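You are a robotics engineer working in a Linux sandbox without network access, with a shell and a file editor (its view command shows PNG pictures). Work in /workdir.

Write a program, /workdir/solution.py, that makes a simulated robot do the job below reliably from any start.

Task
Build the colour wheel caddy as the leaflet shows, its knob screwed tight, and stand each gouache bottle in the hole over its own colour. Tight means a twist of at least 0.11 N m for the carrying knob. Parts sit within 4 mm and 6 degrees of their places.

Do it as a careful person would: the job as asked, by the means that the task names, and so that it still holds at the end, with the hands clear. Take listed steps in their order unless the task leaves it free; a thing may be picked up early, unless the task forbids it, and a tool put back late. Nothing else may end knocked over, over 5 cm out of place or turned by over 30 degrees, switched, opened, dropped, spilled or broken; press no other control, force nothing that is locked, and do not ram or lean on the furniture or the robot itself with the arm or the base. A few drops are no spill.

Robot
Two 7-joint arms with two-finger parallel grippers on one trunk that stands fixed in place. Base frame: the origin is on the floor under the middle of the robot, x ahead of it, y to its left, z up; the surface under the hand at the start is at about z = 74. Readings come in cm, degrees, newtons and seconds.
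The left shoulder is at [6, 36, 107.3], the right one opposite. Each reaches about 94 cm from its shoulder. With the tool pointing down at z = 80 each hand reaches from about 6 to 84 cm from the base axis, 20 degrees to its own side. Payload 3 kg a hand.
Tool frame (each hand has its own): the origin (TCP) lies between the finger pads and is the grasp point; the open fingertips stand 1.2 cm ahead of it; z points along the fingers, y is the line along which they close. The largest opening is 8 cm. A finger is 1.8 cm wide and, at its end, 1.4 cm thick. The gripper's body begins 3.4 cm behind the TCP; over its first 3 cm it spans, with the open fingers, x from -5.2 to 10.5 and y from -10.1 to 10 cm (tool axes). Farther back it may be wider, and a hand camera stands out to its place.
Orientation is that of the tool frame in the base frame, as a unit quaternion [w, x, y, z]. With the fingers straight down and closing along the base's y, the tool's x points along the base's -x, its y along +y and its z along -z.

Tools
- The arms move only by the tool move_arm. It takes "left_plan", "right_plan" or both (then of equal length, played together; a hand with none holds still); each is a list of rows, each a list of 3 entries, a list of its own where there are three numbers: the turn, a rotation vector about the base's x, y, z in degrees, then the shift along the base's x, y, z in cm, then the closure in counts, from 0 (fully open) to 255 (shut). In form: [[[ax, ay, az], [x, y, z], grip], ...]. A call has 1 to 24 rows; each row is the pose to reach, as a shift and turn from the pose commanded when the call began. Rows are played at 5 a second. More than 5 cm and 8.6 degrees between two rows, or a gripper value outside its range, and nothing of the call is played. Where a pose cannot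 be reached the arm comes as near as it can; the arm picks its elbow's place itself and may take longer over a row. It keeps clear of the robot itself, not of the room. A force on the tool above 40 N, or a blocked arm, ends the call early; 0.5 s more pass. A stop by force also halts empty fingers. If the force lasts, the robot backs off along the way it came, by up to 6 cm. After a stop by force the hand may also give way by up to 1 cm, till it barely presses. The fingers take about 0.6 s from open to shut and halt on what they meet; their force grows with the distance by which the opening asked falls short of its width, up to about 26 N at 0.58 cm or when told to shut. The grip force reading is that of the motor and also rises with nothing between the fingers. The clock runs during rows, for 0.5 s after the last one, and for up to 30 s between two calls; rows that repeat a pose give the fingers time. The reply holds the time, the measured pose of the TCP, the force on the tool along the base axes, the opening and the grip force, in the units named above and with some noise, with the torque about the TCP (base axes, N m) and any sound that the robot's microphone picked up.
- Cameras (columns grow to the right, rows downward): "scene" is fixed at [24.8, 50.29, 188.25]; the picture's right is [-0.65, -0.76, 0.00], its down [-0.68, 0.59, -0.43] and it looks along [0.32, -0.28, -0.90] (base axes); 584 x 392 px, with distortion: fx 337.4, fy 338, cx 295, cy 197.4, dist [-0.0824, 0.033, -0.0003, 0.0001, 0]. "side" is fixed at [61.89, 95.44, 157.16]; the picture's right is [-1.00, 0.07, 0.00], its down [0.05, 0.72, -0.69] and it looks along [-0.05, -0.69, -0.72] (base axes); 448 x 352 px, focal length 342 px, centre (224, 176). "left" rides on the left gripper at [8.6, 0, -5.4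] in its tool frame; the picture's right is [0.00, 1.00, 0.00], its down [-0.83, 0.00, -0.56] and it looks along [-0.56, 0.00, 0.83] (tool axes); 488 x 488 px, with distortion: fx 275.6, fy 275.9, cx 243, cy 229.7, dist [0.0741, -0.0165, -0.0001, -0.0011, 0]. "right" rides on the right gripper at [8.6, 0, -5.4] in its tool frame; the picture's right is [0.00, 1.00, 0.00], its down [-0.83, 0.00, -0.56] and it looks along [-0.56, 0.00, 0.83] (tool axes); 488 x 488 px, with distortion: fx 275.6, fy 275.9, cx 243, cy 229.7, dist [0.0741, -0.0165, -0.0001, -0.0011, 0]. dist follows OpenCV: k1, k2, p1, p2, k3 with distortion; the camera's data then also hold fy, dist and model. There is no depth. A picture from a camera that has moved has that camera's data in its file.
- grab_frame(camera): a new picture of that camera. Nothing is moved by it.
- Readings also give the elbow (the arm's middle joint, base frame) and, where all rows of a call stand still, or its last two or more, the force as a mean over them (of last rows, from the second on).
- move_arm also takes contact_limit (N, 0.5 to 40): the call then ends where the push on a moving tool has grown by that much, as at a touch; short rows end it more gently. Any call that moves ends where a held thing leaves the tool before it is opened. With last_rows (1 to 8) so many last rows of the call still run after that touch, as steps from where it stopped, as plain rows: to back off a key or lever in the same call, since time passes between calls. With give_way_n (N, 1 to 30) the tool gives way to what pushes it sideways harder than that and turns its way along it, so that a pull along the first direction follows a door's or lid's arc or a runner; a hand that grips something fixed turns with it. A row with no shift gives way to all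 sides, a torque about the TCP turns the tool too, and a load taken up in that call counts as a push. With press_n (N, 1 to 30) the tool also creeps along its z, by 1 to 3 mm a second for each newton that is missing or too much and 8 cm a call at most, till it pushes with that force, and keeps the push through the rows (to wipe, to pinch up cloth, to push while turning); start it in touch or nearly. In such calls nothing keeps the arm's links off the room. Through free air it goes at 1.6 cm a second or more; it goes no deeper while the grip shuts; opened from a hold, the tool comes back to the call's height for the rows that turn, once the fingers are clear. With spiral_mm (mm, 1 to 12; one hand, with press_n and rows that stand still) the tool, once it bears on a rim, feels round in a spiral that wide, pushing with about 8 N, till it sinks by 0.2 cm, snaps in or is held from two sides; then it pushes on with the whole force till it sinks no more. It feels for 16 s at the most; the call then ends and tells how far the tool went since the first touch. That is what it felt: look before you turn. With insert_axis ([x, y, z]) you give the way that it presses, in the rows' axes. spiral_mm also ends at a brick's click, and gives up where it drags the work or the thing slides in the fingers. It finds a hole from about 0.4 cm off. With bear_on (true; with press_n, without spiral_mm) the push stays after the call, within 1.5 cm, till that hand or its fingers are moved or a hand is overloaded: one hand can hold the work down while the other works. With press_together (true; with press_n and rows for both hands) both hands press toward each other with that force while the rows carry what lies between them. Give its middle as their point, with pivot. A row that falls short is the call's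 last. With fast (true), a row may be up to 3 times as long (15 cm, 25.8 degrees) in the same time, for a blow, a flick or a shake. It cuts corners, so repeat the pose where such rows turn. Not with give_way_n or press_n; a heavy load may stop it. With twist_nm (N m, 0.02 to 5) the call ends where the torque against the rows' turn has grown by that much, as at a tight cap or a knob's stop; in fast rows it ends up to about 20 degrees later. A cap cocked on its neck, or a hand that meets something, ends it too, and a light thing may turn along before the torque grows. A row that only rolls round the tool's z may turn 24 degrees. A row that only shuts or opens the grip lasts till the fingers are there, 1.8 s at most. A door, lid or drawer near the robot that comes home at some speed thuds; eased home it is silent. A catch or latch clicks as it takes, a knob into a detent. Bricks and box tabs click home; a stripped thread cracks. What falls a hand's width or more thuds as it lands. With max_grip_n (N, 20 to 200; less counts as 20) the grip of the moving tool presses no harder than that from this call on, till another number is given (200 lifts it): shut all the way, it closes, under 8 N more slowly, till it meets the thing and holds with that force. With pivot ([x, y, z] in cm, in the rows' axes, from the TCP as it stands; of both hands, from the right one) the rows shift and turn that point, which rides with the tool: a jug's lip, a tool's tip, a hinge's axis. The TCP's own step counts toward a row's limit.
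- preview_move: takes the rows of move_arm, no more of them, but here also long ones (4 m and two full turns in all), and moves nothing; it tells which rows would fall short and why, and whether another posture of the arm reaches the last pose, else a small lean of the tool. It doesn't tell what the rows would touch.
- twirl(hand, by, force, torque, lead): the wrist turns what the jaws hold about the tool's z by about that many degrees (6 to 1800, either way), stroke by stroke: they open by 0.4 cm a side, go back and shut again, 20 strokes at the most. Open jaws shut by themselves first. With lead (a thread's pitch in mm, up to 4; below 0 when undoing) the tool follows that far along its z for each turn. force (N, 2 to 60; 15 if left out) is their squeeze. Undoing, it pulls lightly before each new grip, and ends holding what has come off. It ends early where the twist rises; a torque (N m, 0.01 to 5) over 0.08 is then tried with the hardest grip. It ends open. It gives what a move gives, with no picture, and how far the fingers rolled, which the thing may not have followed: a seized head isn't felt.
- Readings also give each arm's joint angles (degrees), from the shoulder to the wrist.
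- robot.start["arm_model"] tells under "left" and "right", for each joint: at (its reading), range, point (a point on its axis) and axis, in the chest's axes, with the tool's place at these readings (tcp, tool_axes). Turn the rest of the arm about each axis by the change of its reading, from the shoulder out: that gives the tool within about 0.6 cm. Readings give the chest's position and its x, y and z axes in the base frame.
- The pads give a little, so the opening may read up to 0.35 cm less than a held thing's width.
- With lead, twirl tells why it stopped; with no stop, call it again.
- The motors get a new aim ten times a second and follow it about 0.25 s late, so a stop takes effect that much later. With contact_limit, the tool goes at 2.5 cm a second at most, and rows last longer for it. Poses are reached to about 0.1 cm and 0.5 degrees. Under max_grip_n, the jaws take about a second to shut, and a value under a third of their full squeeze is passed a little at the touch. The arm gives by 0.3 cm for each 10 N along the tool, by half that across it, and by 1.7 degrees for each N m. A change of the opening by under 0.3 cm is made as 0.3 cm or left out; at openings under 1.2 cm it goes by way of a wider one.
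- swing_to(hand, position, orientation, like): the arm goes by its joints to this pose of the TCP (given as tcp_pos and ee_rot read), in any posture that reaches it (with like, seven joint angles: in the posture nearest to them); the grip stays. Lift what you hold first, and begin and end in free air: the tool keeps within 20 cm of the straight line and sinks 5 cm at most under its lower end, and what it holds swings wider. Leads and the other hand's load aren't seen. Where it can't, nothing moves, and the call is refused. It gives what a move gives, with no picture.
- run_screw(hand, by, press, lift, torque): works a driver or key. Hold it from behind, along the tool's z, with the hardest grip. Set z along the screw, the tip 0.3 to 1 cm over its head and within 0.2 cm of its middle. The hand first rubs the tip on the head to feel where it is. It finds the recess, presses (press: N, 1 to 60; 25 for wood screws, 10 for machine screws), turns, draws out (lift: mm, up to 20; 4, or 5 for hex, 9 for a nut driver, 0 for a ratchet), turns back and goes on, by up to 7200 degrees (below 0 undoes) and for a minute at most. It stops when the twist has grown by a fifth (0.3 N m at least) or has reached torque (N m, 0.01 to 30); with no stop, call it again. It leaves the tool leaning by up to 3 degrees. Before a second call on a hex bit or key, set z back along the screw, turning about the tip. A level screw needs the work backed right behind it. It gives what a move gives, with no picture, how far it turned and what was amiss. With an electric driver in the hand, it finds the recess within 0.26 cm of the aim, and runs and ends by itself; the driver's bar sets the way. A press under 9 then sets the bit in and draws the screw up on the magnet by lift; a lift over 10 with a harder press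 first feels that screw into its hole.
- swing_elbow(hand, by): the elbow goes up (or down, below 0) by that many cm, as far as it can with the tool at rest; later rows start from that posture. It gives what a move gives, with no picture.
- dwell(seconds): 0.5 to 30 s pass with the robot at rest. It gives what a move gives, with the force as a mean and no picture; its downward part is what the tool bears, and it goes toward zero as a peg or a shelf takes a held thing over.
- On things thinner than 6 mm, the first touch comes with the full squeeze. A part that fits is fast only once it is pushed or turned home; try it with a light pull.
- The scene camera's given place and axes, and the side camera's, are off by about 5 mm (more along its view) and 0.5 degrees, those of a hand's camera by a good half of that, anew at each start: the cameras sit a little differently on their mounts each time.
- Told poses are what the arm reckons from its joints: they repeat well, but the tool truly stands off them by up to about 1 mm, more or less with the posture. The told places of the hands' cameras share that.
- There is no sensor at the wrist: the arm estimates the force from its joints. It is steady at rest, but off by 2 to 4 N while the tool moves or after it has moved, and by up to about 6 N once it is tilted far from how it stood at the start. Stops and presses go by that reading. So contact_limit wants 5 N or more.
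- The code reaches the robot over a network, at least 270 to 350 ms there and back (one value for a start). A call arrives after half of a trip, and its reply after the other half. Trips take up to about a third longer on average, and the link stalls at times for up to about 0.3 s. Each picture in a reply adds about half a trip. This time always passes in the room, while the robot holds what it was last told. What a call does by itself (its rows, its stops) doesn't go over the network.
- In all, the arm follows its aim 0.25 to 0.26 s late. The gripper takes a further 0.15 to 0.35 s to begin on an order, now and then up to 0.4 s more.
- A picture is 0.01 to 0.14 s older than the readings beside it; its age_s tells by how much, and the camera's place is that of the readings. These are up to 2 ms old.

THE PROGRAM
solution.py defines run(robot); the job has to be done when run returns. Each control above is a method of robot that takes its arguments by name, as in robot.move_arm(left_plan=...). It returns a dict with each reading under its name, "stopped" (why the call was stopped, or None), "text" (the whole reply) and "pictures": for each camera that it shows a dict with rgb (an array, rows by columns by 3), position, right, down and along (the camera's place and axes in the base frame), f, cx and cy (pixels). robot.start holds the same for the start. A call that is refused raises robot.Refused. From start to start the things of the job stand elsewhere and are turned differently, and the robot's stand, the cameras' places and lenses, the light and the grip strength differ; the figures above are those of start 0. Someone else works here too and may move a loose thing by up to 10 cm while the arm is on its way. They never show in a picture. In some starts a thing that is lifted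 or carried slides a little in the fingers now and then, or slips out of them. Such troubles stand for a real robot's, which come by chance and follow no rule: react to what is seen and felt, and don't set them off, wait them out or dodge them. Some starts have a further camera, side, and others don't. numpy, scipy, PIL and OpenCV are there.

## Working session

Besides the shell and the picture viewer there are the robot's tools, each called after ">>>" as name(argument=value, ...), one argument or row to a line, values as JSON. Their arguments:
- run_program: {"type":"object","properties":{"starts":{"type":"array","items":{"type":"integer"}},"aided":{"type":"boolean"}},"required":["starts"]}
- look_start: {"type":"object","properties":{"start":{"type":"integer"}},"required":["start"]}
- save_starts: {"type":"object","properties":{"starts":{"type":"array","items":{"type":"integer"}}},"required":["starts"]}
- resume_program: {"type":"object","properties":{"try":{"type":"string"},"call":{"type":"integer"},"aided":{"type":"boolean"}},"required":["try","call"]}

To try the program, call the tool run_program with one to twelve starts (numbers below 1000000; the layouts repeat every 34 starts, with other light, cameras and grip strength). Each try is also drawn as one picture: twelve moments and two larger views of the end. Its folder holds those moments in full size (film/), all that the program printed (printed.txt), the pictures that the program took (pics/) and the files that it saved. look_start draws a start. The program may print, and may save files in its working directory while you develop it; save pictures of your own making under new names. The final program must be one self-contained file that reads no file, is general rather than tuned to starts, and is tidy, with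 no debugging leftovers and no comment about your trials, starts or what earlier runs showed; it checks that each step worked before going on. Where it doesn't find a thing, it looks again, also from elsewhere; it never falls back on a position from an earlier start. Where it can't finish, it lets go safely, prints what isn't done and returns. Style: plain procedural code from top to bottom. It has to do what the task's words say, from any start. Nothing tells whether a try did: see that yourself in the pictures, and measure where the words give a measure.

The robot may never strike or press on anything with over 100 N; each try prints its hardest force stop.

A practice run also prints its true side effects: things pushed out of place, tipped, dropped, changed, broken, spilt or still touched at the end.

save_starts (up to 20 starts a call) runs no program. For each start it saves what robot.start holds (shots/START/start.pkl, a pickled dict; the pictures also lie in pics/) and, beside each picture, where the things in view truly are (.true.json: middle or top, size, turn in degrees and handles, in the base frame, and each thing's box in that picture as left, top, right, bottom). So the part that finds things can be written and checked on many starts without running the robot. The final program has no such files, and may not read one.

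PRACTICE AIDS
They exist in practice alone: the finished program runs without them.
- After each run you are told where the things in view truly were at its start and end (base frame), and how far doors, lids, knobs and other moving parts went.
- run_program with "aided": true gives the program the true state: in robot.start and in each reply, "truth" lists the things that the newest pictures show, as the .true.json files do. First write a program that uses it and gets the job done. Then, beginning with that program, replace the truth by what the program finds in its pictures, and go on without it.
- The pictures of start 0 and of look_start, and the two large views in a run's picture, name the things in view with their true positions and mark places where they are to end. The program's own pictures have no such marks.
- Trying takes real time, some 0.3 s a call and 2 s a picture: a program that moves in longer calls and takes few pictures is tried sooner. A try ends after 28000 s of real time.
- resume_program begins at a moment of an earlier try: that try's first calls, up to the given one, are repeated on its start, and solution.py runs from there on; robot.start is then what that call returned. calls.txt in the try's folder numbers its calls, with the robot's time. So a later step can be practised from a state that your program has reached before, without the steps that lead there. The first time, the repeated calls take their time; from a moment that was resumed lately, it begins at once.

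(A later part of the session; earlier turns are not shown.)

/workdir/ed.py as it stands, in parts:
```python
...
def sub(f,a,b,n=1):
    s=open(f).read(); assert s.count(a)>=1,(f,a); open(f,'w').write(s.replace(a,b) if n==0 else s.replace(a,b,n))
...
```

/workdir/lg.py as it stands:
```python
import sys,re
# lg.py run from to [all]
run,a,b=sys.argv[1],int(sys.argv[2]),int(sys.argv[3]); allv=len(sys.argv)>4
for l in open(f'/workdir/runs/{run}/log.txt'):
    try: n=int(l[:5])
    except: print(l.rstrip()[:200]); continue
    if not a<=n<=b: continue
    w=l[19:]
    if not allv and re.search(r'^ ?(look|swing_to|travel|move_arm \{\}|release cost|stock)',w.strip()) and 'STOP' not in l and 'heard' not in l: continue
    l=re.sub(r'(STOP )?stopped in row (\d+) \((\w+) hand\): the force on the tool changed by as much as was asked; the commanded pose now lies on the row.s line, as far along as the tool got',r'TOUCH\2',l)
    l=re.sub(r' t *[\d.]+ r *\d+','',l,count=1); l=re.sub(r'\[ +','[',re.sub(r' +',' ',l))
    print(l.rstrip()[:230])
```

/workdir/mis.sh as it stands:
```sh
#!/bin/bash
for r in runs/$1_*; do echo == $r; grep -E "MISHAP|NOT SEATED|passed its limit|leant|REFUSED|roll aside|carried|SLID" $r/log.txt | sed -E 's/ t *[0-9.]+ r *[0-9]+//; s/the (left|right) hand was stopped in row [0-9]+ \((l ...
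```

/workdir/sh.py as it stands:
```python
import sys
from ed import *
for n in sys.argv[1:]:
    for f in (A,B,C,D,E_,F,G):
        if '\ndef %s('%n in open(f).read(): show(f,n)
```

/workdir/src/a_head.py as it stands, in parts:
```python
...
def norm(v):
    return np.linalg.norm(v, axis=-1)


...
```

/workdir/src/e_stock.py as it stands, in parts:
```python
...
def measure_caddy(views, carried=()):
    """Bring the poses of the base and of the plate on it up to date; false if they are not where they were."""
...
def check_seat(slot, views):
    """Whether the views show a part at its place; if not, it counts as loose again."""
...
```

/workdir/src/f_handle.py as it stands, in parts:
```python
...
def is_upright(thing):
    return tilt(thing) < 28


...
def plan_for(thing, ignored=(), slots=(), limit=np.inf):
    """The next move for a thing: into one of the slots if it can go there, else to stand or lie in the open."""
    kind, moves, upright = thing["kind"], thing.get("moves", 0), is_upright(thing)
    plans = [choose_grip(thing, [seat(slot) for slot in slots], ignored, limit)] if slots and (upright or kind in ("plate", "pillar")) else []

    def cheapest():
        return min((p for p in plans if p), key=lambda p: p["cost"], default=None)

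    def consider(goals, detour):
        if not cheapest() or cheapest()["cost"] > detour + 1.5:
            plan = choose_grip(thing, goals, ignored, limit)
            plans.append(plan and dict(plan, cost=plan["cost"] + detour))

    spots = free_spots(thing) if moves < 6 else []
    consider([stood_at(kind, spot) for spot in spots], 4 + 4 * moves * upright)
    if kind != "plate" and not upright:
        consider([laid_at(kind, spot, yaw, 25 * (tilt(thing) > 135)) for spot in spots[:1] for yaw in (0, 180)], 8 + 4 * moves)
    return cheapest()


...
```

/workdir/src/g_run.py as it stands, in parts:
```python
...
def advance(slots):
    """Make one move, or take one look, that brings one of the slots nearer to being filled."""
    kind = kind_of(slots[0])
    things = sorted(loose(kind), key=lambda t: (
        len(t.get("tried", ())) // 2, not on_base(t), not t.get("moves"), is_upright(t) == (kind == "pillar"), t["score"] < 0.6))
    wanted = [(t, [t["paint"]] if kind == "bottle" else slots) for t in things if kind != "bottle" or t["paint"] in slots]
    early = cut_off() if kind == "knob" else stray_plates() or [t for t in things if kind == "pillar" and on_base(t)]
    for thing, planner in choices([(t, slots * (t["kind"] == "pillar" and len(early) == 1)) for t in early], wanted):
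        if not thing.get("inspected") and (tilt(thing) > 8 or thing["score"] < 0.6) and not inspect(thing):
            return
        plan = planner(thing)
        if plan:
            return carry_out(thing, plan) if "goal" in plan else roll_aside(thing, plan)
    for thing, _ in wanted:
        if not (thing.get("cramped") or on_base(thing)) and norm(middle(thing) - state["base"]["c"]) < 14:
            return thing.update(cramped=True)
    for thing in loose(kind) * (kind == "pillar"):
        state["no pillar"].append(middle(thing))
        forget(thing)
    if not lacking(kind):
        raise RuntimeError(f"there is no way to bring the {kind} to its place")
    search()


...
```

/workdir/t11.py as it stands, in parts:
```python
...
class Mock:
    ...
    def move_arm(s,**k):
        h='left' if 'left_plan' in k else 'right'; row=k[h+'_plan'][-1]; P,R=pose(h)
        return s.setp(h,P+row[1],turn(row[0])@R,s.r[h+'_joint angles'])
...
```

>>> resume_program(
  try="041_start224",
  call=249,
  aided=true,
)

```text
start 224: the program ran to its end; ended at 829 s after 251 calls; force stops 0; side effects: caddy pillar3 is still touched; picture: runs/049_start224/film.png
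truly, at the start (base frame, cm): colour wheel base middle [70.3, 18.3, 78.8], turned -84.0 degrees; spacer pillar middle [55.2, 55.5, 76.4], turned -106.0 degrees; spacer pillar middle [51.4, 45.6, 76.4], turned 69.0 degrees; spacer pillar middle [56.1, 37.4, 77.0], turned 96.0 degrees; spacer pillar middle [55.1, 5.0, 74.5], turned -79.0 degrees; guide plate middle [74.6, 54.6, 75.4], turned 42.0 degrees; red gouache bottle middle [79.3, -5.2, 79.0], turned -27.0 degrees; orange gouache bottle middle [84.9, 24.3, 79.0], turned 18.0 degrees; yellow gouache bottle middle [71.3, -13.5, 79.0], turned -111.0 degrees; green gouache bottle middle [89.8, -18.7, 78.5], turned -43.0 degrees; teal gouache bottle middle [69.5, 0.5, 79.0], turned -84.0 degrees; blue gouache bottle middle [81.0, 0.9, 79.0], turned -153.0 degrees; purple gouache bottle middle [80.4, -20.1, 78.5], turned -50.0 degrees; pink gouache bottle middle [88.7, -5.5, 79.0], turned -150.0 degrees; carrying knob middle [68.3, -6.0, 75.9], turned 164.0 degrees; caddy project board middle [72.2, 18.5, 74.7], turned -84.0 degrees
truly, at the end (base frame, cm): colour wheel base middle [70.1, 18.2, 78.8], turned -84.0 degrees; spacer pillar middle [55.2, 55.5, 76.4], turned -106.0 degrees; spacer pillar middle [51.4, 45.6, 76.4], turned 69.0 degrees; spacer pillar middle [56.1, 37.4, 77.0], turned 96.0 degrees; spacer pillar middle [68.0, 15.7, 78.3], turned 96.0 degrees; guide plate middle [74.6, 54.6, 75.4], turned 42.0 degrees; red gouache bottle middle [79.4, -5.2, 79.0], turned -27.0 degrees; orange gouache bottle middle [84.9, 24.3, 79.0], turned 18.0 degrees; yellow gouache bottle middle [71.3, -13.4, 79.0], turned -111.0 degrees; green gouache bottle middle [89.8, -18.7, 78.5], turned -43.0 degrees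; teal gouache bottle middle [69.5, 0.5, 79.0], turned -84.0 degrees; blue gouache bottle middle [81.0, 0.9, 79.0], turned -153.0 degrees; purple gouache bottle middle [80.4, -20.1, 78.5], turned -50.0 degrees; pink gouache bottle middle [88.7, -5.5, 79.0], turned -150.0 degrees; carrying knob middle [68.0, -6.1, 75.9], turned -175.0 degrees; caddy project board middle [72.2, 18.6, 74.7], turned -84.0 degrees
start 3
+0.1 2
0.07 2
0.07 1
0.07 1
0.07 0
tilt 0 -> 0; tilt 1 -> 0; tilt 1 -> 0; tilt 0 -> 0; tilt 0 -> 0; tilt 0 -> 0; tilt 0 -> 0; tilt 0 -> 0; tilt 0 -> 0; tilt 0 -> 0; tilt 0 -> 0; tilt 0 -> 0; tilt 0 -> 0; tilt 0 -> 0; tilt 0 -> 0; tilt 0 -> 0; tilt 0 -> 0; tilt 0 -> 0; tilt 1 -> 0; tilt 0 -> 0; tilt 1 -> 0; tilt 0 -> 0; tilt 0 -> 0; tilt 0 -> 0; tilt 1 -> 0; tilt 1 -> 0; tilt 0 -> 0; tilt 0 -> 0; tilt 0 -> 0; tilt 0 -> 0; tilt 0 -> 0; tilt 0 -> 0; tilt 0 -> 0; tilt 0 -> 0; tilt 0 -> 0; tilt 1 -> 0; tilt 1 -> 0; tilt 0 -> 0; tilt 0 -> 0; tilt 1 -> 0;
```

```bash
cd /workdir; for r in 025_start19 035_start141 035_start143; do echo == $r; grep -n -E "PLAN pillar|feel|does not sit|hold pillar SLID" runs/$r/log.txt | sed -E 's/ t *[0-9.]+ r *[0-9]+//; s/ +/ /g' | awk '/PLAN/{buf=""} {buf=buf"\n"substr($0,1,170)} /does not sit/{print buf}'; done; echo; grep -h "PLAN pillar" runs/0[23]*/log.txt runs/041*/log.txt | grep -v "pillar [1-4] " | sed -E 's/ +/ /g' | cut -c20-190 | head -20; grep -c "NOT SEATED pillar" runs/0[123]*/log.txt runs/041*/log.txt | grep -v ":0"
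```

```text
== 025_start19

241: 142 PLAN pillar None [49.54 42.57 76.52] tilt 0 left ((4.5, 30, 0, 1.8), (0)) cost 1.5 pillar 1 [63.47 19.99 75.18] 0.0
278: 167 feel [0. 0. 0.] at [-0.02 0.04 0.06] tool [-0.03 -0.02] [-2.6, 0.1, -0.3]
288: 173 MISHAP the pillar does not sit in its place at call 173
== 035_start141

1091: 619 PLAN pillar None [71.24 -6.22 76. ] tilt 90 left ((4.6, 65, (0.8329819180349991), 2.0), (180)) cost 9.7 pillar 1 [69.08 16.3 76.65] 0.0
1121: 636 hold pillar SLID 0.29 [-0.09 -0. -0.13] turn [ 0.01 -2.6 0.03] score 0.73/0.73 gain 0.15/-0.24 TRUE[spacer e[-0.06 -0.09 0.09] tilt 0.0/179]
1132: 643 feel [0. 0. 0.] at [0.04 0. 0.04] tool [ 0.02 -0.03] [3.8, 1.4, -1.3]
1142: 649 MISHAP the pillar does not sit in its place at call 649
== 035_start143

1550: 771 PLAN pillar None [38.05 23.93 76.71] tilt 0 left ((4.5, 30, 0, 1.8), (345)) cost 1.4 pillar 4 [57.45 13.33 76.23] 0.0
1586: 794 feel [0. 0. 0.] at [ 0. -0.02 -0.25] tool [ 0.01 -0.02] [-2.1, -1.0, 0.7]
1596: 800 MISHAP the pillar does not sit in its place at call 800

1664: 823 PLAN pillar None [41.97 17.88 76.67] tilt 0 left ((4.5, 30, 0, 1.8), (330)) cost 1.2 pillar 4 [57.99 13.85 76.27] 0.0
1700: 846 feel [0. 0. 0.] at [ 0. 0.01 -0.2 ] tool [-0. 0.01] [-1.0, -1.6, 0.4]
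1710: 852 MISHAP the pillar does not sit in its place at call 852

PLAN pillar None [44.07 26.74 74.79] tilt 91 left ((2.8, -90, 0.68, 2.0), (0)) cost 11.2 None [39.2 0. 74.79] 90.0
PLAN pillar None [42.13 0. 74.7 ] tilt 89 left ((2.8, -90, 0.68, 2.0), (0)) cost 15.5 None [46.8 -4. 74.79] 90.0
LAN pillar None [62.63 42.42 75.8 ] tilt 0 left ((4.5, 0, 0, 1.8), (315)) cost 4.4 None [46. 0. 73.14] 0.0
LAN pillar None [55.92 40.78 74.74] tilt 90 left ((4.6, 75, (0.6835934720557202), 2.0), (180)) cost 11.3 None [38. 20. 73.99] 0.0
LAN pillar None [55.14 5.04 74.43] tilt 90 right ((2.8, -90, (0.5410605771025666), 2.0), (0)) cost 14.0 None [43.39 0. 74.43] 90.0
PLAN pillar None [46.15 0.01 74.43] tilt 90 right ((2.8, -90, (0.5410605771025666), 2.0), (0)) cost 18.0 None [39.39 0. 74.43] 90.0
PLAN pillar None [42.07 0.01 74.43] tilt 90 right ((2.8, -90, (0.5410605771025666), 2.0), (0)) cost 22.0 None [43.39 0. 74.43] 90.0
PLAN pillar None [46.09 0.06 74.43] tilt 90 right ((2.8, -90, (0.5410605771025666), 2.0), (0)) cost 26.0 None [39.39 0. 74.43] 90.0
PLAN pillar None [42.1 0.02 74.43] tilt 90 right ((2.8, -90, (0.5410605771025666), 2.0), (0)) cost 30.0 None [43.39 0. 74.43] 90.0
PLAN pillar None [46.12 0.12 74.43] tilt 90 right ((2.8, -90, (0.5410605771025666), 2.0), (0)) cost 34.0 None [41.39 -2. 74.43] 90.0
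PLAN pillar None [57.16 24.12 77.12] tilt 0 left ((4.5, 0, 0, 1.8), (300)) cost 4.0 None [38. 6. 74.46] 0.0
PLAN pillar None [37.97 5.93 77.04] tilt 0 left ((4.5, 0, 0, 1.8), (270)) cost 8.0 None [46. 0. 74.46] 0.0
PLAN pillar None [46. -0.06 77.1 ] tilt 0 left ((4.5, 0, 0, 1.8), (270)) cost 12.0 None [42. 0. 74.46] 0.0
PLAN pillar None [42. -0.11 76.95] tilt 0 left ((4.5, 0, 0, 1.8), (270)) cost 16.0 None [38. 6. 74.46] 0.0
PLAN pillar None [37.98 5.99 77.02] tilt 0 left ((4.5, 0, 0, 1.8), (270)) cost 20.0 None [46. 0. 74.46] 0.0
PLAN pillar None [45.99 -0.14 77.01] tilt 0 left ((4.5, 0, 0, 1.8), (270)) cost 24.0 None [42. 0. 74.46] 0.0
PLAN pillar None [ 64.38 -11.66 77.42] tilt 90 right ((2.8, -90, (0.5592044654855548), 2.0), (0)) cost 14.5 None [41.23 0. 74.58] 90.0
PLAN pillar None [44.05 26.74 74.69] tilt 90 left ((4.6, 75, (0.7470778578339795), 2.0), (180)) cost 11.9 None [40. 10. 73.94] 0.0
PLAN pillar None [75.36 1.11 78.36] tilt 90 left ((4.1, -90, (0.5674431324109408), 2.0), (0)) cost 13.6 None [41.27 4. 75.57] 90.0
PLAN pillar None [75.37 1.09 78.39] tilt 90 right ((4.1, 90, (0.5674431324109408), 2.0), (180)) cost 15.5 None [41.27 4. 75.57] 90.0
runs/025_start19/log.txt:1
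runs/028_start31/log.txt:4
runs/034_start137/log.txt:1
runs/034_start138/log.txt:2
runs/034_start141/log.txt:3
runs/034_start142/log.txt:2
runs/034_start143/log.txt:2
runs/034_start145/log.txt:2
runs/034_start149/log.txt:2
runs/034_start153/log.txt:3
runs/035_start137/log.txt:1
runs/035_start138/log.txt:1
runs/035_start141/log.txt:4
runs/035_start143/log.txt:8
runs/035_start145/log.txt:2
runs/035_start149/log.txt:1
runs/035_start150/log.txt:1
runs/035_start154/log.txt:2
runs/035_start158/log.txt:2
runs/036_start137/log.txt:3
runs/036_start149/log.txt:2
runs/036_start150/log.txt:1
runs/036_start153/log.txt:1
runs/037_start149/log.txt:1
runs/041_start224/log.txt:1
```

```bash
cd /workdir; cat src/e_stock*
```

```text
# ---------------------------------------------------------------- what is where

def kind_of(slot):
    return "bottle" if slot in HUE else slot.split()[0]


def seat(slot):
    """The place of a part in the caddy."""
    if slot in HUE:
        local = polar(BOTTLE_RING, 45 * list(HUE).index(slot)) - POCKET_DEPTH * UP
    elif slot in PILLARS:
        local = polar(PIN_RING, 45 + 90 * PILLARS.index(slot)) - PEG * UP
    else:
        local = (PILLAR_BODY + PLATE_THICK + BOSS * (slot == "knob")) * UP
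    return make(kind_of(slot), point_on(state["base"], local), state["base"]["R"], slot=slot, score=0.8)


def caddy():
    return [state["base"]] + [seat(slot) for slot in state["built"]] if state["base"] else []


def others(*things):
    return [t for t in all_things() if not any(t is u or t.get("slot", 0) == u.get("slot", 1) for u in things)]


def loose(kind):
    return [t for t in state["loose"] if t["kind"] == kind]


def lacking(kind):
    return sum(kind_of(slot) == kind for slot in SLOTS if slot not in state["built"]) - len(loose(kind))


def on_base(thing):
    return norm(flat(middle(thing) - state["base"]["c"])) < BASE_APOTHEM + 7 * (thing["kind"] == "plate")


def stray_plates():
    """The loose plate, if it lies on the base or the pillars."""
    return [plate for plate in loose("plate") if on_base(plate)]


def forget(thing):
    state["loose"] = [t for t in state["loose"] if t is not thing]


def is_there(thing, views, rest):
    """Whether the views bear out a fitted thing."""
    if thing["kind"] == "bottle" and tilt(thing) > 30:
        paint = max(mean_likeness(side_colours(thing, views, rest, *band), thing["paint"]) for band in ((0.3, 0.9), (4.6, 6.8)))
        return thing["score"] > 0.33 and paint > (0.12 if thing["score"] > 0.52 else 0.4)
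    if thing["kind"] == "pillar":
        floats = tilt(thing) < 3 and thing["c"][2] > support(middle(thing)) + 0.9
        return thing["score"] > 0.36 and not floats and solid_distance(middle(thing)[None], solids_of(rest))[0] > 0.3
    return thing["score"] > 0.42


def in_sight(thing, views):
    ends = point_on(thing, [[0, 0, 0.3], [0, 0, length(thing["kind"]) / 2], [0, 0, length(thing["kind"])]])
    solids = solids_of(others(thing))
    return [v for v in views if sees(v, ends, solids).sum() > 1 and norm(camera(v)[0] - ends[1]) < 48]


def support(points):
    """The height of the ground, or of the top of what is built, under some points."""
    top = (seat("plate") if "plate" in state["built"] else state["base"])["c"]
    return np.where((norm(flat(points - top)) < BASE_APOTHEM) & (points[..., 2] > top[2] - 1), top[2], ground(points))


def laid_flat(thing):
    """A pillar or bottle that seems to lie on a level top, put exactly there."""
    centre, radius = middle(thing), state["scale"] * max(r for _, _, r in STACK[thing["kind"]])
    if thing["kind"] == "knob" or abs(tilt(thing) - 90) > 3 or abs(centre[2] - support(centre) - radius) > 0.25:
        return thing
    R = turn_onto(thing["R"][:, 2], flat(thing["R"][:, 2]))
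    return dict(thing, c=flat(centre) + (support(centre) + radius) * UP + R @ (thing["c"] - centre), R=R @ thing["R"])


def follow(thing, views, slack=0.6):
    """Bring a loose thing's pose up to date; false if it is no longer there."""
    rest = others(thing)
    again = refine(thing, views, rest, slack)
    again = polish(again, views, rest) if len(views) > 2 or thing["kind"] == "bottle" and tilt(thing) < 8 else again
    if not is_there(again, views, rest) and tilt(thing) > 30:
        across = unit(np.cross(thing["R"][:, 2], UP))
        seeds = [dict(thing, c=thing["c"] + k * across) for k in (-2.4, -1.2, 1.2, 2.4)]
        again = max((refine(seed, views, rest, 0.9) for seed in seeds), key=lambda t: t["score"])
    note("follow", thing["kind"], thing.get("paint"), middle(again), "moved", middle(again) - middle(thing), "tilt %.1f score %.2f" % (tilt(again), again["score"]), truth_error(again))  #D
    if is_there(again, views, rest):
        thing.update(laid_flat(again))
    return is_there(again, views, rest)


def name_bottles():
    """Give each loose bottle one of the paints that are still to be placed; green and teal tell how far all hues are off."""
    bottles, paints = loose("bottle"), [p for p in HUE if p not in state["built"]]
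    for bottle in bottles:
        state["tints"].update({p: wrap(bottle["hue"] - HUE[p]) for p in ("green", "teal") if abs(wrap(bottle["hue"] - HUE[p])) < 15})
    tint = 0.4 * sum(state["tints"].values())
    misfit = np.array([[wrap(b["hue"] - tint - HUE[p]) ** 2 for p in paints] for b in bottles]).reshape(len(bottles), len(paints))
    named = {i: paints[k] for i, k in zip(*linear_sum_assignment(np.minimum(misfit, 30 ** 2))) if misfit[i, k] < 20 ** 2}
    for i, bottle in enumerate(bottles):
        bottle["paint"] = named.get(i)
        if i not in named:
            forget(bottle)


def add_bottles(bottles, views):
    for bottle in bottles:
        state["loose"].append(dict(bottle, hue=bottle_hue(bottle, views, all_things())))
    name_bottles()


def unseen_paints():
    return set(HUE) - {bottle["paint"] for bottle in loose("bottle")} - set(state["built"])


def caddy_floor():
    """The top of what is built, as a floor that a dropped part may lie on."""
    floor = support(GRID + 200 * UP)
    return np.where(floor > ground(GRID), floor, np.inf)


def find_lacking(views, floors):
    if lacking("plate") and views:
        state["loose"] += find_plate(views, all_things())
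    for floor in floors:
        if lacking("bottle"):
            add_bottles(find_standing_bottles(views, all_things(), floor), views)
        for paint in sorted(HUE, key=lambda p: p not in unseen_paints()):
            if any(abs(wrap(HUE[p] - HUE[paint])) < 40 for p in unseen_paints()):
                add_bottles(find_lying_bottle(views, all_things(), floor, paint), views)
        if lacking("knob"):
            state["loose"] += find_knob(views, all_things(), floor)
    if lacking("pillar"):
        found = sorted((p for floor in floors for p in find_pillars(views, all_things(), floor)), key=lambda p: -p["score"])
        note("pillar scores", [(middle(p)[:2].round(), round(tilt(p)), round(p["score"], 2)) for p in found[:7]])  #D
        found = [p for p in found if p["score"] > 0.48 - 0.04 * state["surveys"] and is_there(p, views, all_things())
                 and all(norm(middle(p) - place) > 1 for place in state["no pillar"])]
        state["loose"] += found[:lacking("pillar")]


def take_stock(views, dropped=False):
    """Check the known loose things against the views, and search the views for those that lack."""
    for thing in list(state["loose"]):
        if len(in_sight(thing, views)) > 1 and not follow(thing, views):
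            forget(thing)
    if dropped and views:
        find_in_seats(views)
    if views:
        find_lacking(views, [desk_floor()] + [caddy_floor()] * dropped)
    for thing in state["loose"]:  #D
        note("stock", thing["kind"], thing.get("paint"), "%.0f" % (thing.get("hue") or 0), middle(thing), "tilt %.0f score %.2f" % (tilt(thing), thing["score"]), truth_error(thing))  #D


def sweep(hand, places, yaw, pitch):
    """Pictures from those of some places over the desk that the hand can get to."""
    R = tool_axes(yaw, pitch)
    P = np.array([[x, y, state["desk"] + 29] for x, y in places], float)
    views, fine = [], np.isfinite(pose_costs(hand, P, np.tile(R, (len(P), 1, 1)), 8, all_things()))
    make_way_for(hand)
    widen(hand)
    for place in P[fine]:
        travel(hand, place, R)
        views.append(look(hand))
    return views


def survey(turned=0):
    """Pictures of the whole desk, taken along the board; each round looks from other places."""
    board, views = state["board"], []
    shift = (0, 7, -6)[turned % 3]
    for hand in HANDS:
        columns = [c for c in np.arange(-52, 53, 17) + shift if (point_on(board, [0, c, 0])[1] > 2) == (hand == "left")]
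        rows = [(v + shift / 2, u) for k, u in enumerate(columns) for v in (-27, -9, 8)[::1 - 2 * (k % 2)]]
        places = [(board["c"] + board["R"] @ [v, u, 0])[:2] for v, u in rows]
        if places:
            views += sweep(hand, places, (0, -25, 25)[turned % 3] * SIDE[hand], 5)
    return views


def set_up():
    """Find the base and the furniture, calibrate both hand cameras and take stock of the parts."""
    state.update(base=None, leaflet=None, loose=[], tints={}, desk=DESK_HEIGHT, scale=0.97, eye={h: np.zeros(6) for h in HANDS},
                 calibrated={h: False for h in HANDS}, white={h: np.array([215.0, 195, 170]) for h in HANDS})
    views = sweep("left", [(46, 42), (66, 42), (66, 18), (48, 10)], 0, 10)
    views += sweep("right", [(48, -10), (66, -6), (66, -30), (46, -30)], 0, 10)
    base = find_base(views)
    if not base:
        views += sweep("right", [(58, -18), (56, 4)], 25, 0) + sweep("left", [(56, 30), (58, 6)], -25, 0)
        base = find_base(views)
    if not base:
        raise RuntimeError("the base was not found")
    for hand in HANDS:
        state["base"] = base
        own = [v for v in views if v["hand"] == hand] + look_at(base["c"], 5, [hand], 26)
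        base = calibrate(hand, own, base, hand == HANDS[0])
    state["base"], state["desk"] = base, base["c"][2] - BASE_THICK * state["scale"] - BOARD_THICK
    find_furniture(views)
    views += survey()
    find_furniture(views)
    take_stock(views)
    find_cloth(views, all_things())
    dump("survey", views)  #D
    while state["surveys"] < 2 and any(lacking(kind_of(slot)) for slot in SLOTS):
        state["surveys"] += 1
        views += survey(state["surveys"])
        take_stock(views)


def search():
    """Look all over the desk, from new places each time, for a thing that has gone missing."""
    state["surveys"] += 1
    take_stock(survey(state["surveys"]), dropped=True)


def measure_caddy(views, carried=()):
    """Bring the poses of the base and of the plate on it up to date; false if they are not where they were."""
    base, reaches = state["base"], (12, 8, 5, 3, 2, 2)
    if "plate" in state["built"]:
        plate = seat("plate")
        found = fit(plate, views, [0.5, 0.5, 0.15], [0, 0, 4], reaches, solids_of(others(plate) + list(carried)))
        note("plate", found["c"] - plate["c"], "%.2f" % wrap(heading(found["R"][:, 0]) - heading(plate["R"][:, 0])), "score %.2f" % found["score"], found["seen"])  #D
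        if found["score"] < 0.55:
            return False
        seed = dict(base, c=base["c"] + found["c"] - plate["c"], R=found["R"])
        base = fit(seed, views, [0.1, 0.1, 0.03], [0, 0, 1], (4, 3, 2), solids_of(all_things()[1:] + list(carried)))
        base, state["plate"] = base if base["score"] > 0.6 else dict(seed, score=1), found
    else:
        base = fit(base, views, [0.5, 0.5, 0.15], [0, 0, 4], reaches, solids_of(all_things()[1:] + list(carried)))
    note("base", base["c"] - state["base"]["c"], "%.2f" % wrap(heading(base["R"][:, 0]) - heading(state["base"]["R"][:, 0])), "score %.2f" % base["score"], base["seen"], truth_error(base))  #D
    if base["score"] > 0.45:
        state["base"] = base
    return base["score"] > 0.45


def fit_at_seat(slot, views):
    part = seat(slot)
    twist, solids = [3, 3, 3 * (slot == "plate")], solids_of(others(part))
    home = fit(part, views, [0.2, 0.2, 0.1], twist, (5, 3, 2, 2), solids)
    seeds = [dict(part, c=part["c"] + rise * UP) for rise in (0, 0.8, 1.6)]
    if home["score"] < 0.6 and part["kind"] in ("pillar", "knob"):
        seeds += [dict(part, R=turn(polar(lean, way))) for lean in (8, 15, 22) for way in range(0, 360, 480 // lean)]
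    found = best_fit(seeds, views, [0.2, 0.2, 0.4], twist, (7, 5, 3, 2, 2), solids)
    found = home if home["score"] > 0.9 * found["score"] else found
    note("seated?", slot, middle(found) - middle(part), "tilt %.1f score %.2f" % (tilt(found), found["score"]), found["seen"], truth_error(found))  #D
    return make(part["kind"], found["c"], found["R"], score=found["score"], seen=found["seen"])


def sits(thing, slot):
    off = middle(thing) - middle(seat(slot))
    return norm(flat(off)) < 0.36 and abs(off[2]) < (1.2 if slot == "knob" else 0.36) and tilt(thing) < 5


def check_seat(slot, views):
    """Whether the views show a part at its place; if not, it counts as loose again."""
    found = fit_at_seat(slot, views)
    if found["seen"] < 30 or found["score"] > 0.4 and sits(found, slot):
        return True
    note("NOT SEATED", slot)  #D
    dump("unseated", views)  #D
    state["built"].remove(slot)
    if found["score"] > 0.5:
        state["loose"].append(dict(found, hue=HUE.get(slot)))
        name_bottles()
    return False


def find_in_seats(views):
    """Look for a lost part in the caddy's open seats; one that is home counts as built unless it fell there."""
    slots = next((step for step in STEPS[:3] if not set(step) <= set(state["built"])), HUE)
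    for slot in [s for s in slots if s not in state["built"]]:
        found = fit_at_seat(slot, views)
        if not lacking(kind_of(slot)) or found["score"] < 0.55 or found["seen"] < 60:
            continue
        if slot in HUE:
            found["hue"] = bottle_hue(found, views, all_things())
        state["loose"].append(found)
        name_bottles()
        if found["kind"] not in ("knob", state["fallen"]) and found.get("paint", slot) == slot and sits(found, slot):
            forget(found)
            state["built"].append(slot)


def check_caddy():
    """Look the caddy over: find it again if it was moved, and check the parts that show."""
    views = look_at(state["base"]["c"] + 3 * UP, 3, height=29)
    if not measure_caddy(views):
        views += look_at(state["base"]["c"], 4, height=36)
        state["base"] = find_base(views) or state["base"]
        if not measure_caddy(views) and "plate" in state["built"]:
            check_seat("plate", views)
        if not measure_caddy(views):
            raise RuntimeError("the caddy was not found again")
    fixed = PILLARS * bool("plate" in state["built"] or stray_plates()) + ("plate", "knob") * state["tight"]
    for slot in [s for s in state["built"] if s not in fixed]:
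        check_seat(slot, views)
    return views
```

```bash
cd /workdir; cat > solution.py <<'E'
import numpy as np, time
def run(robot):
    h="left"
    r=robot.start
    P=np.array(r[h+"_tcp_pos"])
    g=int(255*(1-(r[h+"_gripper_width"]+1)/8))
    def see():
        r=robot.grab_frame(camera=h)
        return [(t["centre"],t["tilt"]) for t in r["truth"] if "pillar" in t["name"] and np.linalg.norm((t["centre"]-P)[:2])<2.5]
    print(r[h+"_gripper_width"], see())
    r=robot.move_arm(**{h+"_plan":[[[0,0,0],[0,0,0],g]]*3})
    print(r["stopped"], r.get("heard"), see())
E
python3 lg.py 025_start19 160 172 all | cut -c1-170; python3 lg.py 035_start141 640 647 all | cut -c1-170; python3 lg.py 035_start143 790 797 all | cut -c1-170
```

```text
 160 move_arm {'contact_limit': 8} l [63.51, 19.98, 82.72] F [-2.7, -0.9, -1.8] w 1.4
 161 move_arm {'contact_limit': 8} l [63.43, 19.97, 81.81] F [-1.3, -0.8, -1.8] w 1.4
 162 look left
 162 hold pillar 0.06 [0.04 0.01 -0.03] turn [-0.11 -0.02 -0.06] score 0.70/0.73 gain 0.04/-0.00 w -0.02 TRUE[spacer e[0.01 0.04 0.08] tilt 0.3/1]
 162 base [-0.02 0.02 0.01] 0.04 score 0.91 199 TRUE[colour e[-0.01 -0.02 -0. ] tilt 0.0/0]
 163 move_arm {'contact_limit': 8} l [63.54, 19.98, 81.25] F [-3.0, -1.4, -1.1] w 1.4
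 164 move_arm {'contact_limit': 8} l [63.42, 19.98, 81.01] F [-1.9, -1.4, -1.2] w 1.4
 165 move_arm {'contact_limit': 6} l [63.5, 20.05, 80.47] F [-2.0, -1.4, -1.3] w 1.4 TOUCH8
 166 move_arm {'contact_limit': 6} l [63.45, 20.02, 79.82] F [-2.3, 0.5, -0.4] w 1.4 TOUCH9
 167 move_arm {'contact_limit': 6} l [63.45, 20.02, 79.82] F [-2.6, 0.1, -0.3] w 1.4 TOUCH4
 167 feel [0. 0. 0.] at [-0.02 0.04 0.06] tool [-0.03 -0.02] [-2.6, 0.1, -0.3]
 168 move_arm {} l [63.44, 19.97, 79.82] F [-2.39, -0.1, -0.75] w 2.4
 169 move_arm {} l [63.43, 19.98, 82.29] F [-2.9, -0.1, -0.9] w 2.4
 170 move_arm {} l [63.41, 19.98, 85.82] F [-3.4, -0.5, -2.0] w 2.4
 171 look left
 172 move_arm {} l [63.4, 19.95, 91.77] F [-2.0, -1.0, -2.2] w 2.4
 640 move_arm {'contact_limit': 8} l [69.61, 17.14, 82.75] F [3.7, 0.2, -0.7] w 1.37
 641 move_arm {'contact_limit': 8} l [69.59, 17.14, 82.38] F [3.5, -0.3, -0.6] w 1.37
 642 move_arm {'contact_limit': 6} l [69.62, 17.11, 81.25] F [3.1, 1.4, -0.6] w 1.37 TOUCH15
 643 move_arm {'contact_limit': 6} l [69.62, 17.12, 81.25] F [3.8, 1.4, -1.3] w 1.37 TOUCH4
 643 feel [0. 0. 0.] at [0.04 0. 0.04] tool [0.02 -0.03] [3.8, 1.4, -1.3]
 644 move_arm {} l [69.63, 17.11, 81.25] F [3.78, 1.41, -1.6] w 2.35
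 645 move_arm {} l [69.58, 17.1, 83.78] F [2.8, 0.6, -2.5] w 2.35
 646 move_arm {} l [69.56, 17.08, 87.23] F [3.7, 0.8, -2.5] w 2.35
 647 look left
 790 look left
 790 hold pillar same 0.86 TRUE[spacer e[0.06 -0.06 -0.03] tilt 0.2/1]
 790 base [0.02 0. 0.08] -0.01 score 0.53 234 TRUE[colour e[-0.06 0.17 0.14] tilt 0.0/3]
 791 move_arm {'contact_limit': 8} l [57.5, 13.24, 82.31] F [0.2, -1.6, 1.0] w 1.39
 792 move_arm {'contact_limit': 8} l [57.57, 13.33, 82.02] F [0.0, -1.2, 1.2] w 1.38
 793 move_arm {'contact_limit': 6} l [57.59, 13.28, 80.55] F [-1.7, -1.1, 0.5] w 1.38 TOUCH17
 794 move_arm {'contact_limit': 6} l [57.56, 13.27, 80.54] F [-2.1, -1.0, 0.7] w 1.38 TOUCH4
 794 feel [0. 0. 0.] at [0. -0.02 -0.25] tool [0.01 -0.02] [-2.1, -1.0, 0.7]
 795 move_arm {} l [57.57, 13.27, 80.54] F [-1.7, -0.87, 0.6] w 2.38
 796 move_arm {} l [57.54, 13.32, 82.99] F [-2.5, 0.4, -1.9] w 2.38
 797 move_arm {} l [57.48, 13.31, 86.58] F [-1.9, -1.2, -2.6] w 2.38
```

>>> resume_program(
  try="025_start19",
  call=167,
  aided=true,
)

```text
refused: try: one of 041_start226, 041_start224, 041_start221, 041_start223, 042_start224, 043_start224, 044_start224, 045_start224, 046_start224, 047_start224, 048_start224, 049_start224
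```

```bash
cd /workdir; python3 lg.py 025_start19 173 174 all | cut -c1-200; python3 lg.py 035_start141 649 649 all | cut -c1-200; grep -h -A14 "PLAN pillar.*tilt 9[0-9]" runs/03[0-7]*/log.txt runs/041*/log.txt runs/02[6-9]*/log.txt| grep "at grip" | sed -E 's/.*TRUE.spacer e//; s/ tcp.*//; s/ +/ /g' | tr '\n' ';'
```

```text
 173 look left
 173 base [-0.01 -0.04 -0.02] -0.04 score 0.93 461 TRUE[colour e[-0.01 -0.05 -0.02] tilt 0.0/0]
 173 seated? pillar 1 [-0. 0.1 0.49] tilt 1.5 score 0.71 118 TRUE[spacer e[-0.04 0.08 0.47] tilt 1.5/0]
 173 NOT SEATED pillar 1
 173 MISHAP the pillar does not sit in its place at call 173
 173 CHECKPOINT ['pillar 3']
 174 move_arm {} l [63.4, 19.94, 91.75] F [-1.94, -0.96, -1.81] w 8.0
 174 travel left [66.08 19.95 98.74] level 13.5 detour 0 room 2.8 q [15. 17. 0. 108. 0. 55. -165.]
 649 look left
 649 base [-0. -0.03 0.01] -0.08 score 0.93 281 TRUE[colour e[0.08 0.11 0.05] tilt 0.0/0]
 649 seated? pillar 1 [0.02 -0.07 0. ] tilt 0.5 score 0.21 104 TRUE[spacer e[-0.13 0.14 1.26] tilt 0.5/90]
 649 NOT SEATED pillar 1
 649 MISHAP the pillar does not sit in its place at call 649
 649 CHECKPOINT ['pillar 4']
[-0.01 -0.05 -0. ] tilt 89.8/90];[-0.08 -0.16 -0.08] tilt 89.6/90];[ 0.06 -0.11 -0.03] tilt 90.0/90];[ 0.03 -0.01 -0.05] tilt 89.7/90];[-0.05 0.01 -0.01] tilt 89.9/90];[ 0.06 -0.03 0.04] tilt 90.1/90];[ 0.12 0.03 -0.12] tilt 87.9/90];[ 0.02 0.04 -0.09] tilt 88.7/90];[ 0.03 -0.06 -0.13] tilt 89.2/90];[ 0.04 -0.02 -0.08] tilt 88.8/90];[ 0.08 -0.06 -0.09] tilt 89.8/90];[-0.01 -0.03 -0.06] tilt 90.2/90];[ 0.12 -0.21 0.16] tilt 90.6/90];[-0.25 -0.11 0.02] tilt 92.1/90];[ 0.06 -0.3 0.1 ] tilt 90.1/90];[-0.01 -0.3 0.07] tilt 89.8/90];[ 0. -0.27 0.05] tilt 89.0/90];[ 0.07 -0.29 0.08] tilt 88.9/90];[ 0.04 -0.32 0.1 ] tilt 89.6/90];[-0.08 0.04 0.06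] tilt 90.2/90];[ 0.02 -0.27 0.07] tilt 89.0/90];[ 0.05 -0.34 0.04] tilt 88.1/90];[ 0.07 -0.31 0.02] tilt 88.0/90];[ 0. -0.29 0.08] tilt 89.3/90];[ 0.1 -0.01 0.07] tilt 90.0/90];[-0.08 -0.06 0.07] tilt 90.6/90];[0.03 0. 0.08] tilt 90.0/90];[ 0.02 -0.03 -0.01] tilt 91.1/90];[0.12 0.03 0.05] tilt 90.1/90];[-0.04 -0.09 -0.01] tilt 90.0/90];[-0.02 -0.07 0.01] tilt 89.7/90];[-0.03 -0.05 -0.05] tilt 90.1/90];[ 0.04 -0.08 0.05] tilt 89.8/90];[-0.04 -0.05 0.05] tilt 90.0/90];[-0.01 0.01 -0.1 ] tilt 89.9/90];[ 0.05 0.06 -0.06] tilt 90.0/90];[-0.07 0.01 -0.04] tilt 90.0/90];[ 0.04 -0.01 0.05] tilt 90.2/90];[-0.07 -0.12 -0.04] tilt 90.1/90];[-0.02 0.02 0.01] tilt 89.5/90];[-0.02 0.02 0.03] tilt 89.9/90];[ 0.02 -0.06 0.02] tilt 90.4/90];[ 0.03 0.07 -0.07] tilt 90.8/90];[ 0.04 -0.01 -0.01] tilt 90.0/90];[-0.04 0.03 -0.05] tilt 90.0/90];[ 0.05 0. -0.06] tilt 90.0/90];[0.08 0.06 0.02] tilt 89.0/90];[-0.12 -0.01 -0.12] tilt 90.1/90];[0. 0.05 0.14] tilt 90.8/90];[-0.07 -0.02 -0. ] tilt 89.1/90];[ 0.01 -0.04 -0.03] tilt 89.9/90];[-0.01 -0.03 -0.11] tilt 89.7/90];[ 0.03 -0.01 -0.01] tilt 89.6/90];[-0.01 0.05 -0.01] tilt 89.7/90];[0.02 0.01 0.06] tilt 90.0/90];[ 0.02 -0.08 -0.09] tilt 89.8/90];[ 0.01 -0.07 -0.12] tilt 89.7/90];[-0.07 -0.1 -0.2 ] tilt 90.0/90];[-0.06 -0.06 -0.08] tilt 90.6/90];
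```

```bash
cd /workdir; cat ed.py; cp -r src src_bak11; python3 - <<'E'
from ed import *
sub(F,'if slots and (upright or kind in ("plate", "pillar")) else []','if slots and (upright or kind == "plate") else []')
sub(F,'''    measure_caddy(views)
    if not check_seat(slot, views):''','''    if not (measure_caddy(views) and check_seat(slot, views)):''')
sub(G,'is_upright(t) == (kind == "pillar"), t["score"] < 0.6))','not is_upright(t), t["score"] < 0.6))')
E
cat src/b_vision*; python3 sh.py find_base calibrate; python3 lg.py 041_start222 0 60 | cut -c1-220
```

```text
A,B,C,D,E_,F,G=['/workdir/src/'+x for x in 'a_head.py b_vision.py c_find.py d_arm.py e_stock.py f_handle.py g_run.py'.split()]
def sub(f,a,b,n=1):
    s=open(f).read(); assert s.count(a)>=1,(f,a); open(f,'w').write(s.replace(a,b) if n==0 else s.replace(a,b,n))
import re
def span(s,name):
    a=s.index('\ndef %s('%name)+1; m=re.search(r'\n\n\n(?=def |# ---)',s[a:]); return a,(a+m.start()+1 if m else len(s.rstrip('\n'))+1)
def fn(f,name,new):
    s=open(f).read(); a,b=span(s,name); new=new.strip('\n')+'\n'
    open(f,'w').write(s[:a]+new+s[b:] if new.strip() else s[:a]+s[b+2:])
def show(f,name):
    s=open(f).read(); a,b=span(s,name); print(s[a:b])

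# ---------------------------------------------------------------- pictures

def make_view(picture, hand, width):
    axes = np.array([picture["right"], picture["down"], picture["along"]], float)
    R = Rotation.from_matrix(axes.T @ CAMERA_AXES).as_matrix()
    image = cv2.GaussianBlur(picture["rgb"].astype(np.float32), (0, 0), 0.7)
    return dict(hand=hand, width=width, R=R, P=np.array(picture["position"]) - R @ CAMERA_AT, image=image,
                f=np.array([picture["f"], picture.get("fy", picture["f"])]),
                centre=np.array([picture["cx"], picture["cy"]]), dist=np.array(picture.get("dist", np.zeros(5))))


def camera(view):
    """The camera's place and axes, with the correction of its mount."""
    eye = state["eye"][view["hand"]]
    return view["P"] + view["R"] @ (CAMERA_AT + eye[:3]), CAMERA_AXES @ (view["R"] @ turn(eye[3:])).T


def project(view, points):
    origin, axes = camera(view)
    p = (points - origin) @ axes.T
    z = np.maximum(p[..., 2], 1e-3)
    x, y = p[..., 0] / z, p[..., 1] / z
    k1, k2, p1, p2, k3 = view["dist"]
    r2 = np.minimum(x * x + y * y, 2.5)
    g = 1 + r2 * (k1 + r2 * (k2 + r2 * k3))
    u = x * g + 2 * p1 * x * y + p2 * (r2 + 2 * x * x)
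    v = y * g + 2 * p2 * x * y + p1 * (r2 + 2 * y * y)
    return np.clip(np.stack([u, v], -1) * view["f"] + view["centre"], -5000, 5000)


def sample(image, uv, how=cv2.INTER_LINEAR):
    if not len(uv):
        return np.zeros(uv.shape[:-1] + image.shape[2:], image.dtype)
    grid = uv.astype(np.float32).reshape(len(uv), -1, 2)
    return cv2.remap(image, grid, None, how).reshape(uv.shape[:-1] + image.shape[2:])


def open_part(view):
    """The part of a picture that the hand itself does not cover."""
    known = state["calibrated"][view["hand"]]
    if view.get("masked") != known:
        mask = np.zeros(view["image"].shape[:2], np.float32)
        mask[3:445, 3:-3] = 1
        grow, gap = (0.15 if known else 0.7), view["width"] / 2
        for side in (-1, 1):
            corners = [(x * (wide + grow), side * y, z) for z, wide, thick in ((1.1 + grow, 0.9, 1.4), (-3.7, 1.1, 2.7))
                       for x in (-1, 1) for y in (gap - grow, gap + thick + grow)]
            hull = cv2.convexHull(project(view, view["P"] + np.array(corners) @ view["R"].T).astype(np.int32))
            cv2.fillConvexPoly(mask, hull, 0)
        view["mask"], view["masked"] = mask, known
    return view["mask"]


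def sees(view, points, solids=()):
    shown = sample(open_part(view), project(view, points)) > 0.99
    return shown & ~hidden(points, camera(view)[0], solids, -0.08)


# ---------------------------------------------------------------- fitting outlines to pictures

def circle(centre, radius, count):
    angles = np.arange(count) * 360 / count
    return np.asarray(centre) + polar(radius, angles), polar(1, angles + 90)


def line(a, b, count):
    a, b = np.asarray(a, float), np.asarray(b, float)
    return a + ((np.arange(count) + 0.5) / count)[:, None] * (b - a), np.tile(unit(b - a), (count, 1))


def octagon(apothem, z):
    corners = polar(apothem / np.cos(np.pi / 8), np.arange(9) * 45 - 22.5) + z * UP
    return [line(a, b, 8) for a, b in zip(corners, corners[1:])]


def faces(kind, points, eye):
    """Which points on a thing it does not hide itself from an eye, all in its own frame."""
    return ~hidden(points, eye, [(a * UP, UP, b - a, r, ()) for a, b, r in STACK[kind]], 0.02)


def outline(kind, eye):
    """Points and tangents of the edges that show from an eye, both in the thing's own frame."""
    if kind == "base":
        parts = octagon(BASE_APOTHEM, 0) + [circle([0, 0, 0], 4.365, 32)]
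        parts += [line(polar(4.6, a), polar(11.2, a), 8) for a in np.arange(8) * 45 + 22.5]
        parts += [circle(c, 1.641, 12) for c in polar(BOTTLE_RING, np.arange(8) * 45)]
        parts += [circle(c, 0.404, 10) for c in polar(PIN_RING, np.arange(4) * 90 + 45)]
    elif kind == "plate":
        parts = octagon(PLATE_APOTHEM, 0) + [circle([0, 0, BOSS], 1.59, 20), circle([0, 0, BOSS], 0.433, 10)]
        parts += [circle(c, PLATE_HOLE, 16) for c in polar(BOTTLE_RING, np.arange(8) * 45)]
        parts += [circle(c, 0.46, 10) for c in polar(PIN_RING, np.arange(4) * 90 + 45)]
    elif kind == "board":
        corners = np.array([[1, 1, 0], [-1, 1, 0], [-1, -1, 0], [1, -1, 0], [1, 1, 0]]) * [*BOARD_HALF, 0]
        parts = [line(a, b, int(norm(b - a))) for a, b in zip(corners, corners[1:])]
    elif kind == "leaflet":
        corners = np.array([[0, 1, 1], [0, 1, 0], [0, -1, 0], [0, -1, 1]]) * [0, LEAFLET_HALF, LEAFLET_TALL]
        parts = [line(a, b, 40) for a, b in zip(corners / state["scale"], corners[1:] / state["scale"])]
    else:
        parts = [circle([0, 0, z], r, int(8 + 10 * r)) for z, r in RIMS[kind]]
        away = norm(flat(eye))
        for a, b, r in STACK[kind]:
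            if away > r:
                spread = np.degrees(np.arccos(r / away))
                for side in polar(r, heading(eye) + np.array([-spread, spread])):
                    parts.append(line(side + (a + 0.15) * UP, side + (b - 0.15) * UP, int(1 + 2.5 * (b - a))))
    points, tangents = (np.concatenate(p) for p in zip(*parts))
    keep = faces(kind, points, eye)
    return points[keep], tangents[keep]


def find_edges(view, points, tangents, reach):
    """For each outline point the nearest clear edge across it: its pixel, the normal and a weight."""
    uv = project(view, points)
    along = unit(project(view, points + 0.01 * tangents) - uv)
    across = along[:, ::-1] * [-1, 1]
    steps = np.arange(-reach - 1.5, reach + 1.51, 0.5)
    grid = uv[:, None] + steps[:, None] * across[:, None]
    strip = sum(sample(view["image"], grid + k * along[:, None], cv2.INTER_CUBIC) for k in (-1.2, 0, 1.2)) / 3
    slope, steps = norm(strip[:, 2:] - strip[:, :-2]), steps[2:-2]
    mid = slope[:, 1:-1]
    peaks = mid * (mid >= slope[:, 2:]) * (mid > slope[:, :-2])
    best = (np.sqrt(peaks) * np.exp(-0.5 * (steps / (0.7 * reach)) ** 2)).argmax(1)
    rows = np.arange(len(points))
    a, b, c = slope[rows, best], slope[rows, best + 1], slope[rows, best + 2]
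    offset = steps[best] + np.clip(0.25 * (a - c) / (a - 2 * b + c - 1e-9), -0.5, 0.5)
    weight = np.clip((peaks[rows, best] - 2) / 8, 0, 1)
    return uv + offset[:, None] * across, across, weight


def visible_outline(thing, view, solids):
    eye = (camera(view)[0] - thing["c"]) @ thing["R"] / state["scale"]
    points, tangents = outline(thing["kind"], eye)
    keep = sees(view, point_on(thing, points), solids)
    return points[keep], tangents[keep]


def fit(thing, views, shift, twist, reaches, solids=()):
    """Pull a thing's outline onto the edges in the views.

    shift and twist tell how far it may be off along and about the robot's axes. The result's
    "score" is the share of its outline that lies on edges.
    """
    spread, x = np.r_[np.ones(3) * shift, np.ones(3) * twist], np.zeros(6)
    free, start = np.flatnonzero(spread), middle(thing)

    def posed(x):
        spin = turn(x[3:])
        return dict(thing, c=start + x[:3] + spin @ (thing["c"] - start), R=spin @ thing["R"])

    def misses(moved, found):
        return np.concatenate([((project(v, point_on(moved, p)) - uv) * n).sum(1) for v, p, uv, n, _ in found])

    result = dict(thing, score=0.0, seen=0)
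    for reach in reaches:
        found = []
        for view in views:
            points, tangents = visible_outline(result, view, solids)
            if len(points) > 3:
                found.append((view, points, *find_edges(view, point_on(result, points), tangents @ result["R"].T, reach)))
        if not found:
            return dict(result, score=0.0, seen=0)
        strength, miss = np.concatenate([f[4] for f in found]), misses(result, found)
        J = np.stack([(misses(posed(x + 1e-3 * np.eye(6)[i]), found) - miss) * 1e3 for i in free], 1)
        prior, step = np.diag(4 / spread[free] ** 2), np.zeros(len(free))
        for _ in range(6):
            w = strength / (1 + ((miss + J @ step) / (reach / 3)) ** 2) ** 2
            step = -np.linalg.solve(J.T @ (J * w[:, None]) + prior, J.T @ (w * miss) + prior @ x[free])
        x[free] += step
        result = dict(posed(x), seen=len(miss), score=np.mean(strength * np.exp(-(miss + J @ step) ** 2)))
    return result

def find_base(views):
    def wheel_phase(image, view):
        hue, saturation, _ = hue_of(image, view["hand"])
        sector = np.interp(hue, [*HUE.values(), HUE["red"] + 360], np.arange(9), left=0)
        return (ramp(saturation, 0.25, 0.5) * np.exp(2j * np.pi * sector / 8)).astype(np.complex64)

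    z = state["desk"] + BOARD_THICK + BASE_THICK
    field, ring = fuse(views, z, wheel_phase), patch(-10, 10, -10, 10)
    ring = ring[(norm(ring) > 4.5) & (norm(ring) < 10)]
    phase = np.exp(1j * np.radians(heading(ring))) / len(ring)
    _, place, yaw = peaks(lambda R: respond(field, ring @ R.T, phase), np.arange(0, 360, 9), 1, 1)[0]
    views = nearest_views(views, place + z * UP, 6)
    if not views:
        return None
    seeds = [make("base", place + z * UP, turn([0, 0, yaw + more])) for more in (-12, 0, 12)]
    base = best_fit(seeds, views, 2, [0, 0, 10], (14, 10, 6, 4, 3))
    spots = [seen_colours(views, point_on(base, polar(9.4, 45 * k + np.array([-10.0, 0, 10])))) for k in range(8)]
    match = [np.mean([mean_likeness(spots[(k + n) % 8], paint) for k, paint in enumerate(HUE)]) for n in range(8)]
    return dict(base, R=turn([0, 0, 45 * np.argmax(match)]) @ base["R"]) if max(match) > 0.5 else None

def calibrate(hand, views, base, first):
    """Find the mount of a hand's camera, its colour cast and, the first time, the common scale from pictures of the base."""
    sights = [(view, fit(base, [view], 2, 5, (10, 6, 4, 3, 2, 1.5, 1.5))) for view in views]
    sights = [(view, in_tool(t, camera(view)[0], view["R"])) for view, t in sights if t["seen"] > 200 and t["score"] > 0.65]
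    spread = np.r_[np.full(6, 0.4), 0.1, np.full(3, 3.0), 0.2, 0.2, 9]

    def misses(x):
        """x holds the mount's shift and turn, the scale's growth, and the base's shift and turn."""
        mount, growth, axes = turn(x[3:6]), 1 + first * x[6], turn(x[10:]) @ base["R"]
        places = [v["P"] + v["R"] @ (CAMERA_AT + x[:3] + growth * mount @ t["c"]) - base["c"] - x[7:10] for v, t in sights]
        turns = [turn_vector(v["R"] @ mount @ t["R"] @ axes.T) for v, t in sights]
        return np.r_[np.ravel(places) / 0.04, np.ravel(turns) / 0.1, x / spread]

    best = least_squares(misses, np.zeros(13))
    if len(sights) < 4 or np.abs(best.fun).max() > 10:
        raise RuntimeError("the base could not be measured")
    state["eye"][hand], state["calibrated"][hand] = best.x[:6], True
    state["scale"] *= 1 + first * best.x[6]
    base = dict(base, c=base["c"] + best.x[7:10], R=turn(best.x[12] * UP) @ base["R"])
    note("calibrated", hand, base["c"], "score %.2f" % np.abs(best.fun).max(), len(sights), state["eye"][hand], state["scale"], truth_error(base))  #D
    disc = seen_colours(views, point_on(base, polar(2, np.arange(16) * 22.5)))
    state["white"][hand] = np.percentile(np.concatenate([rgb for _, rgb in disc]), 65, axis=0)
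    return base

 0 CHECKPOINT []
 29 MISHAP the base could not be measured at call 29
 29 CHECKPOINT []
 57 MISHAP the base could not be measured at call 57
```

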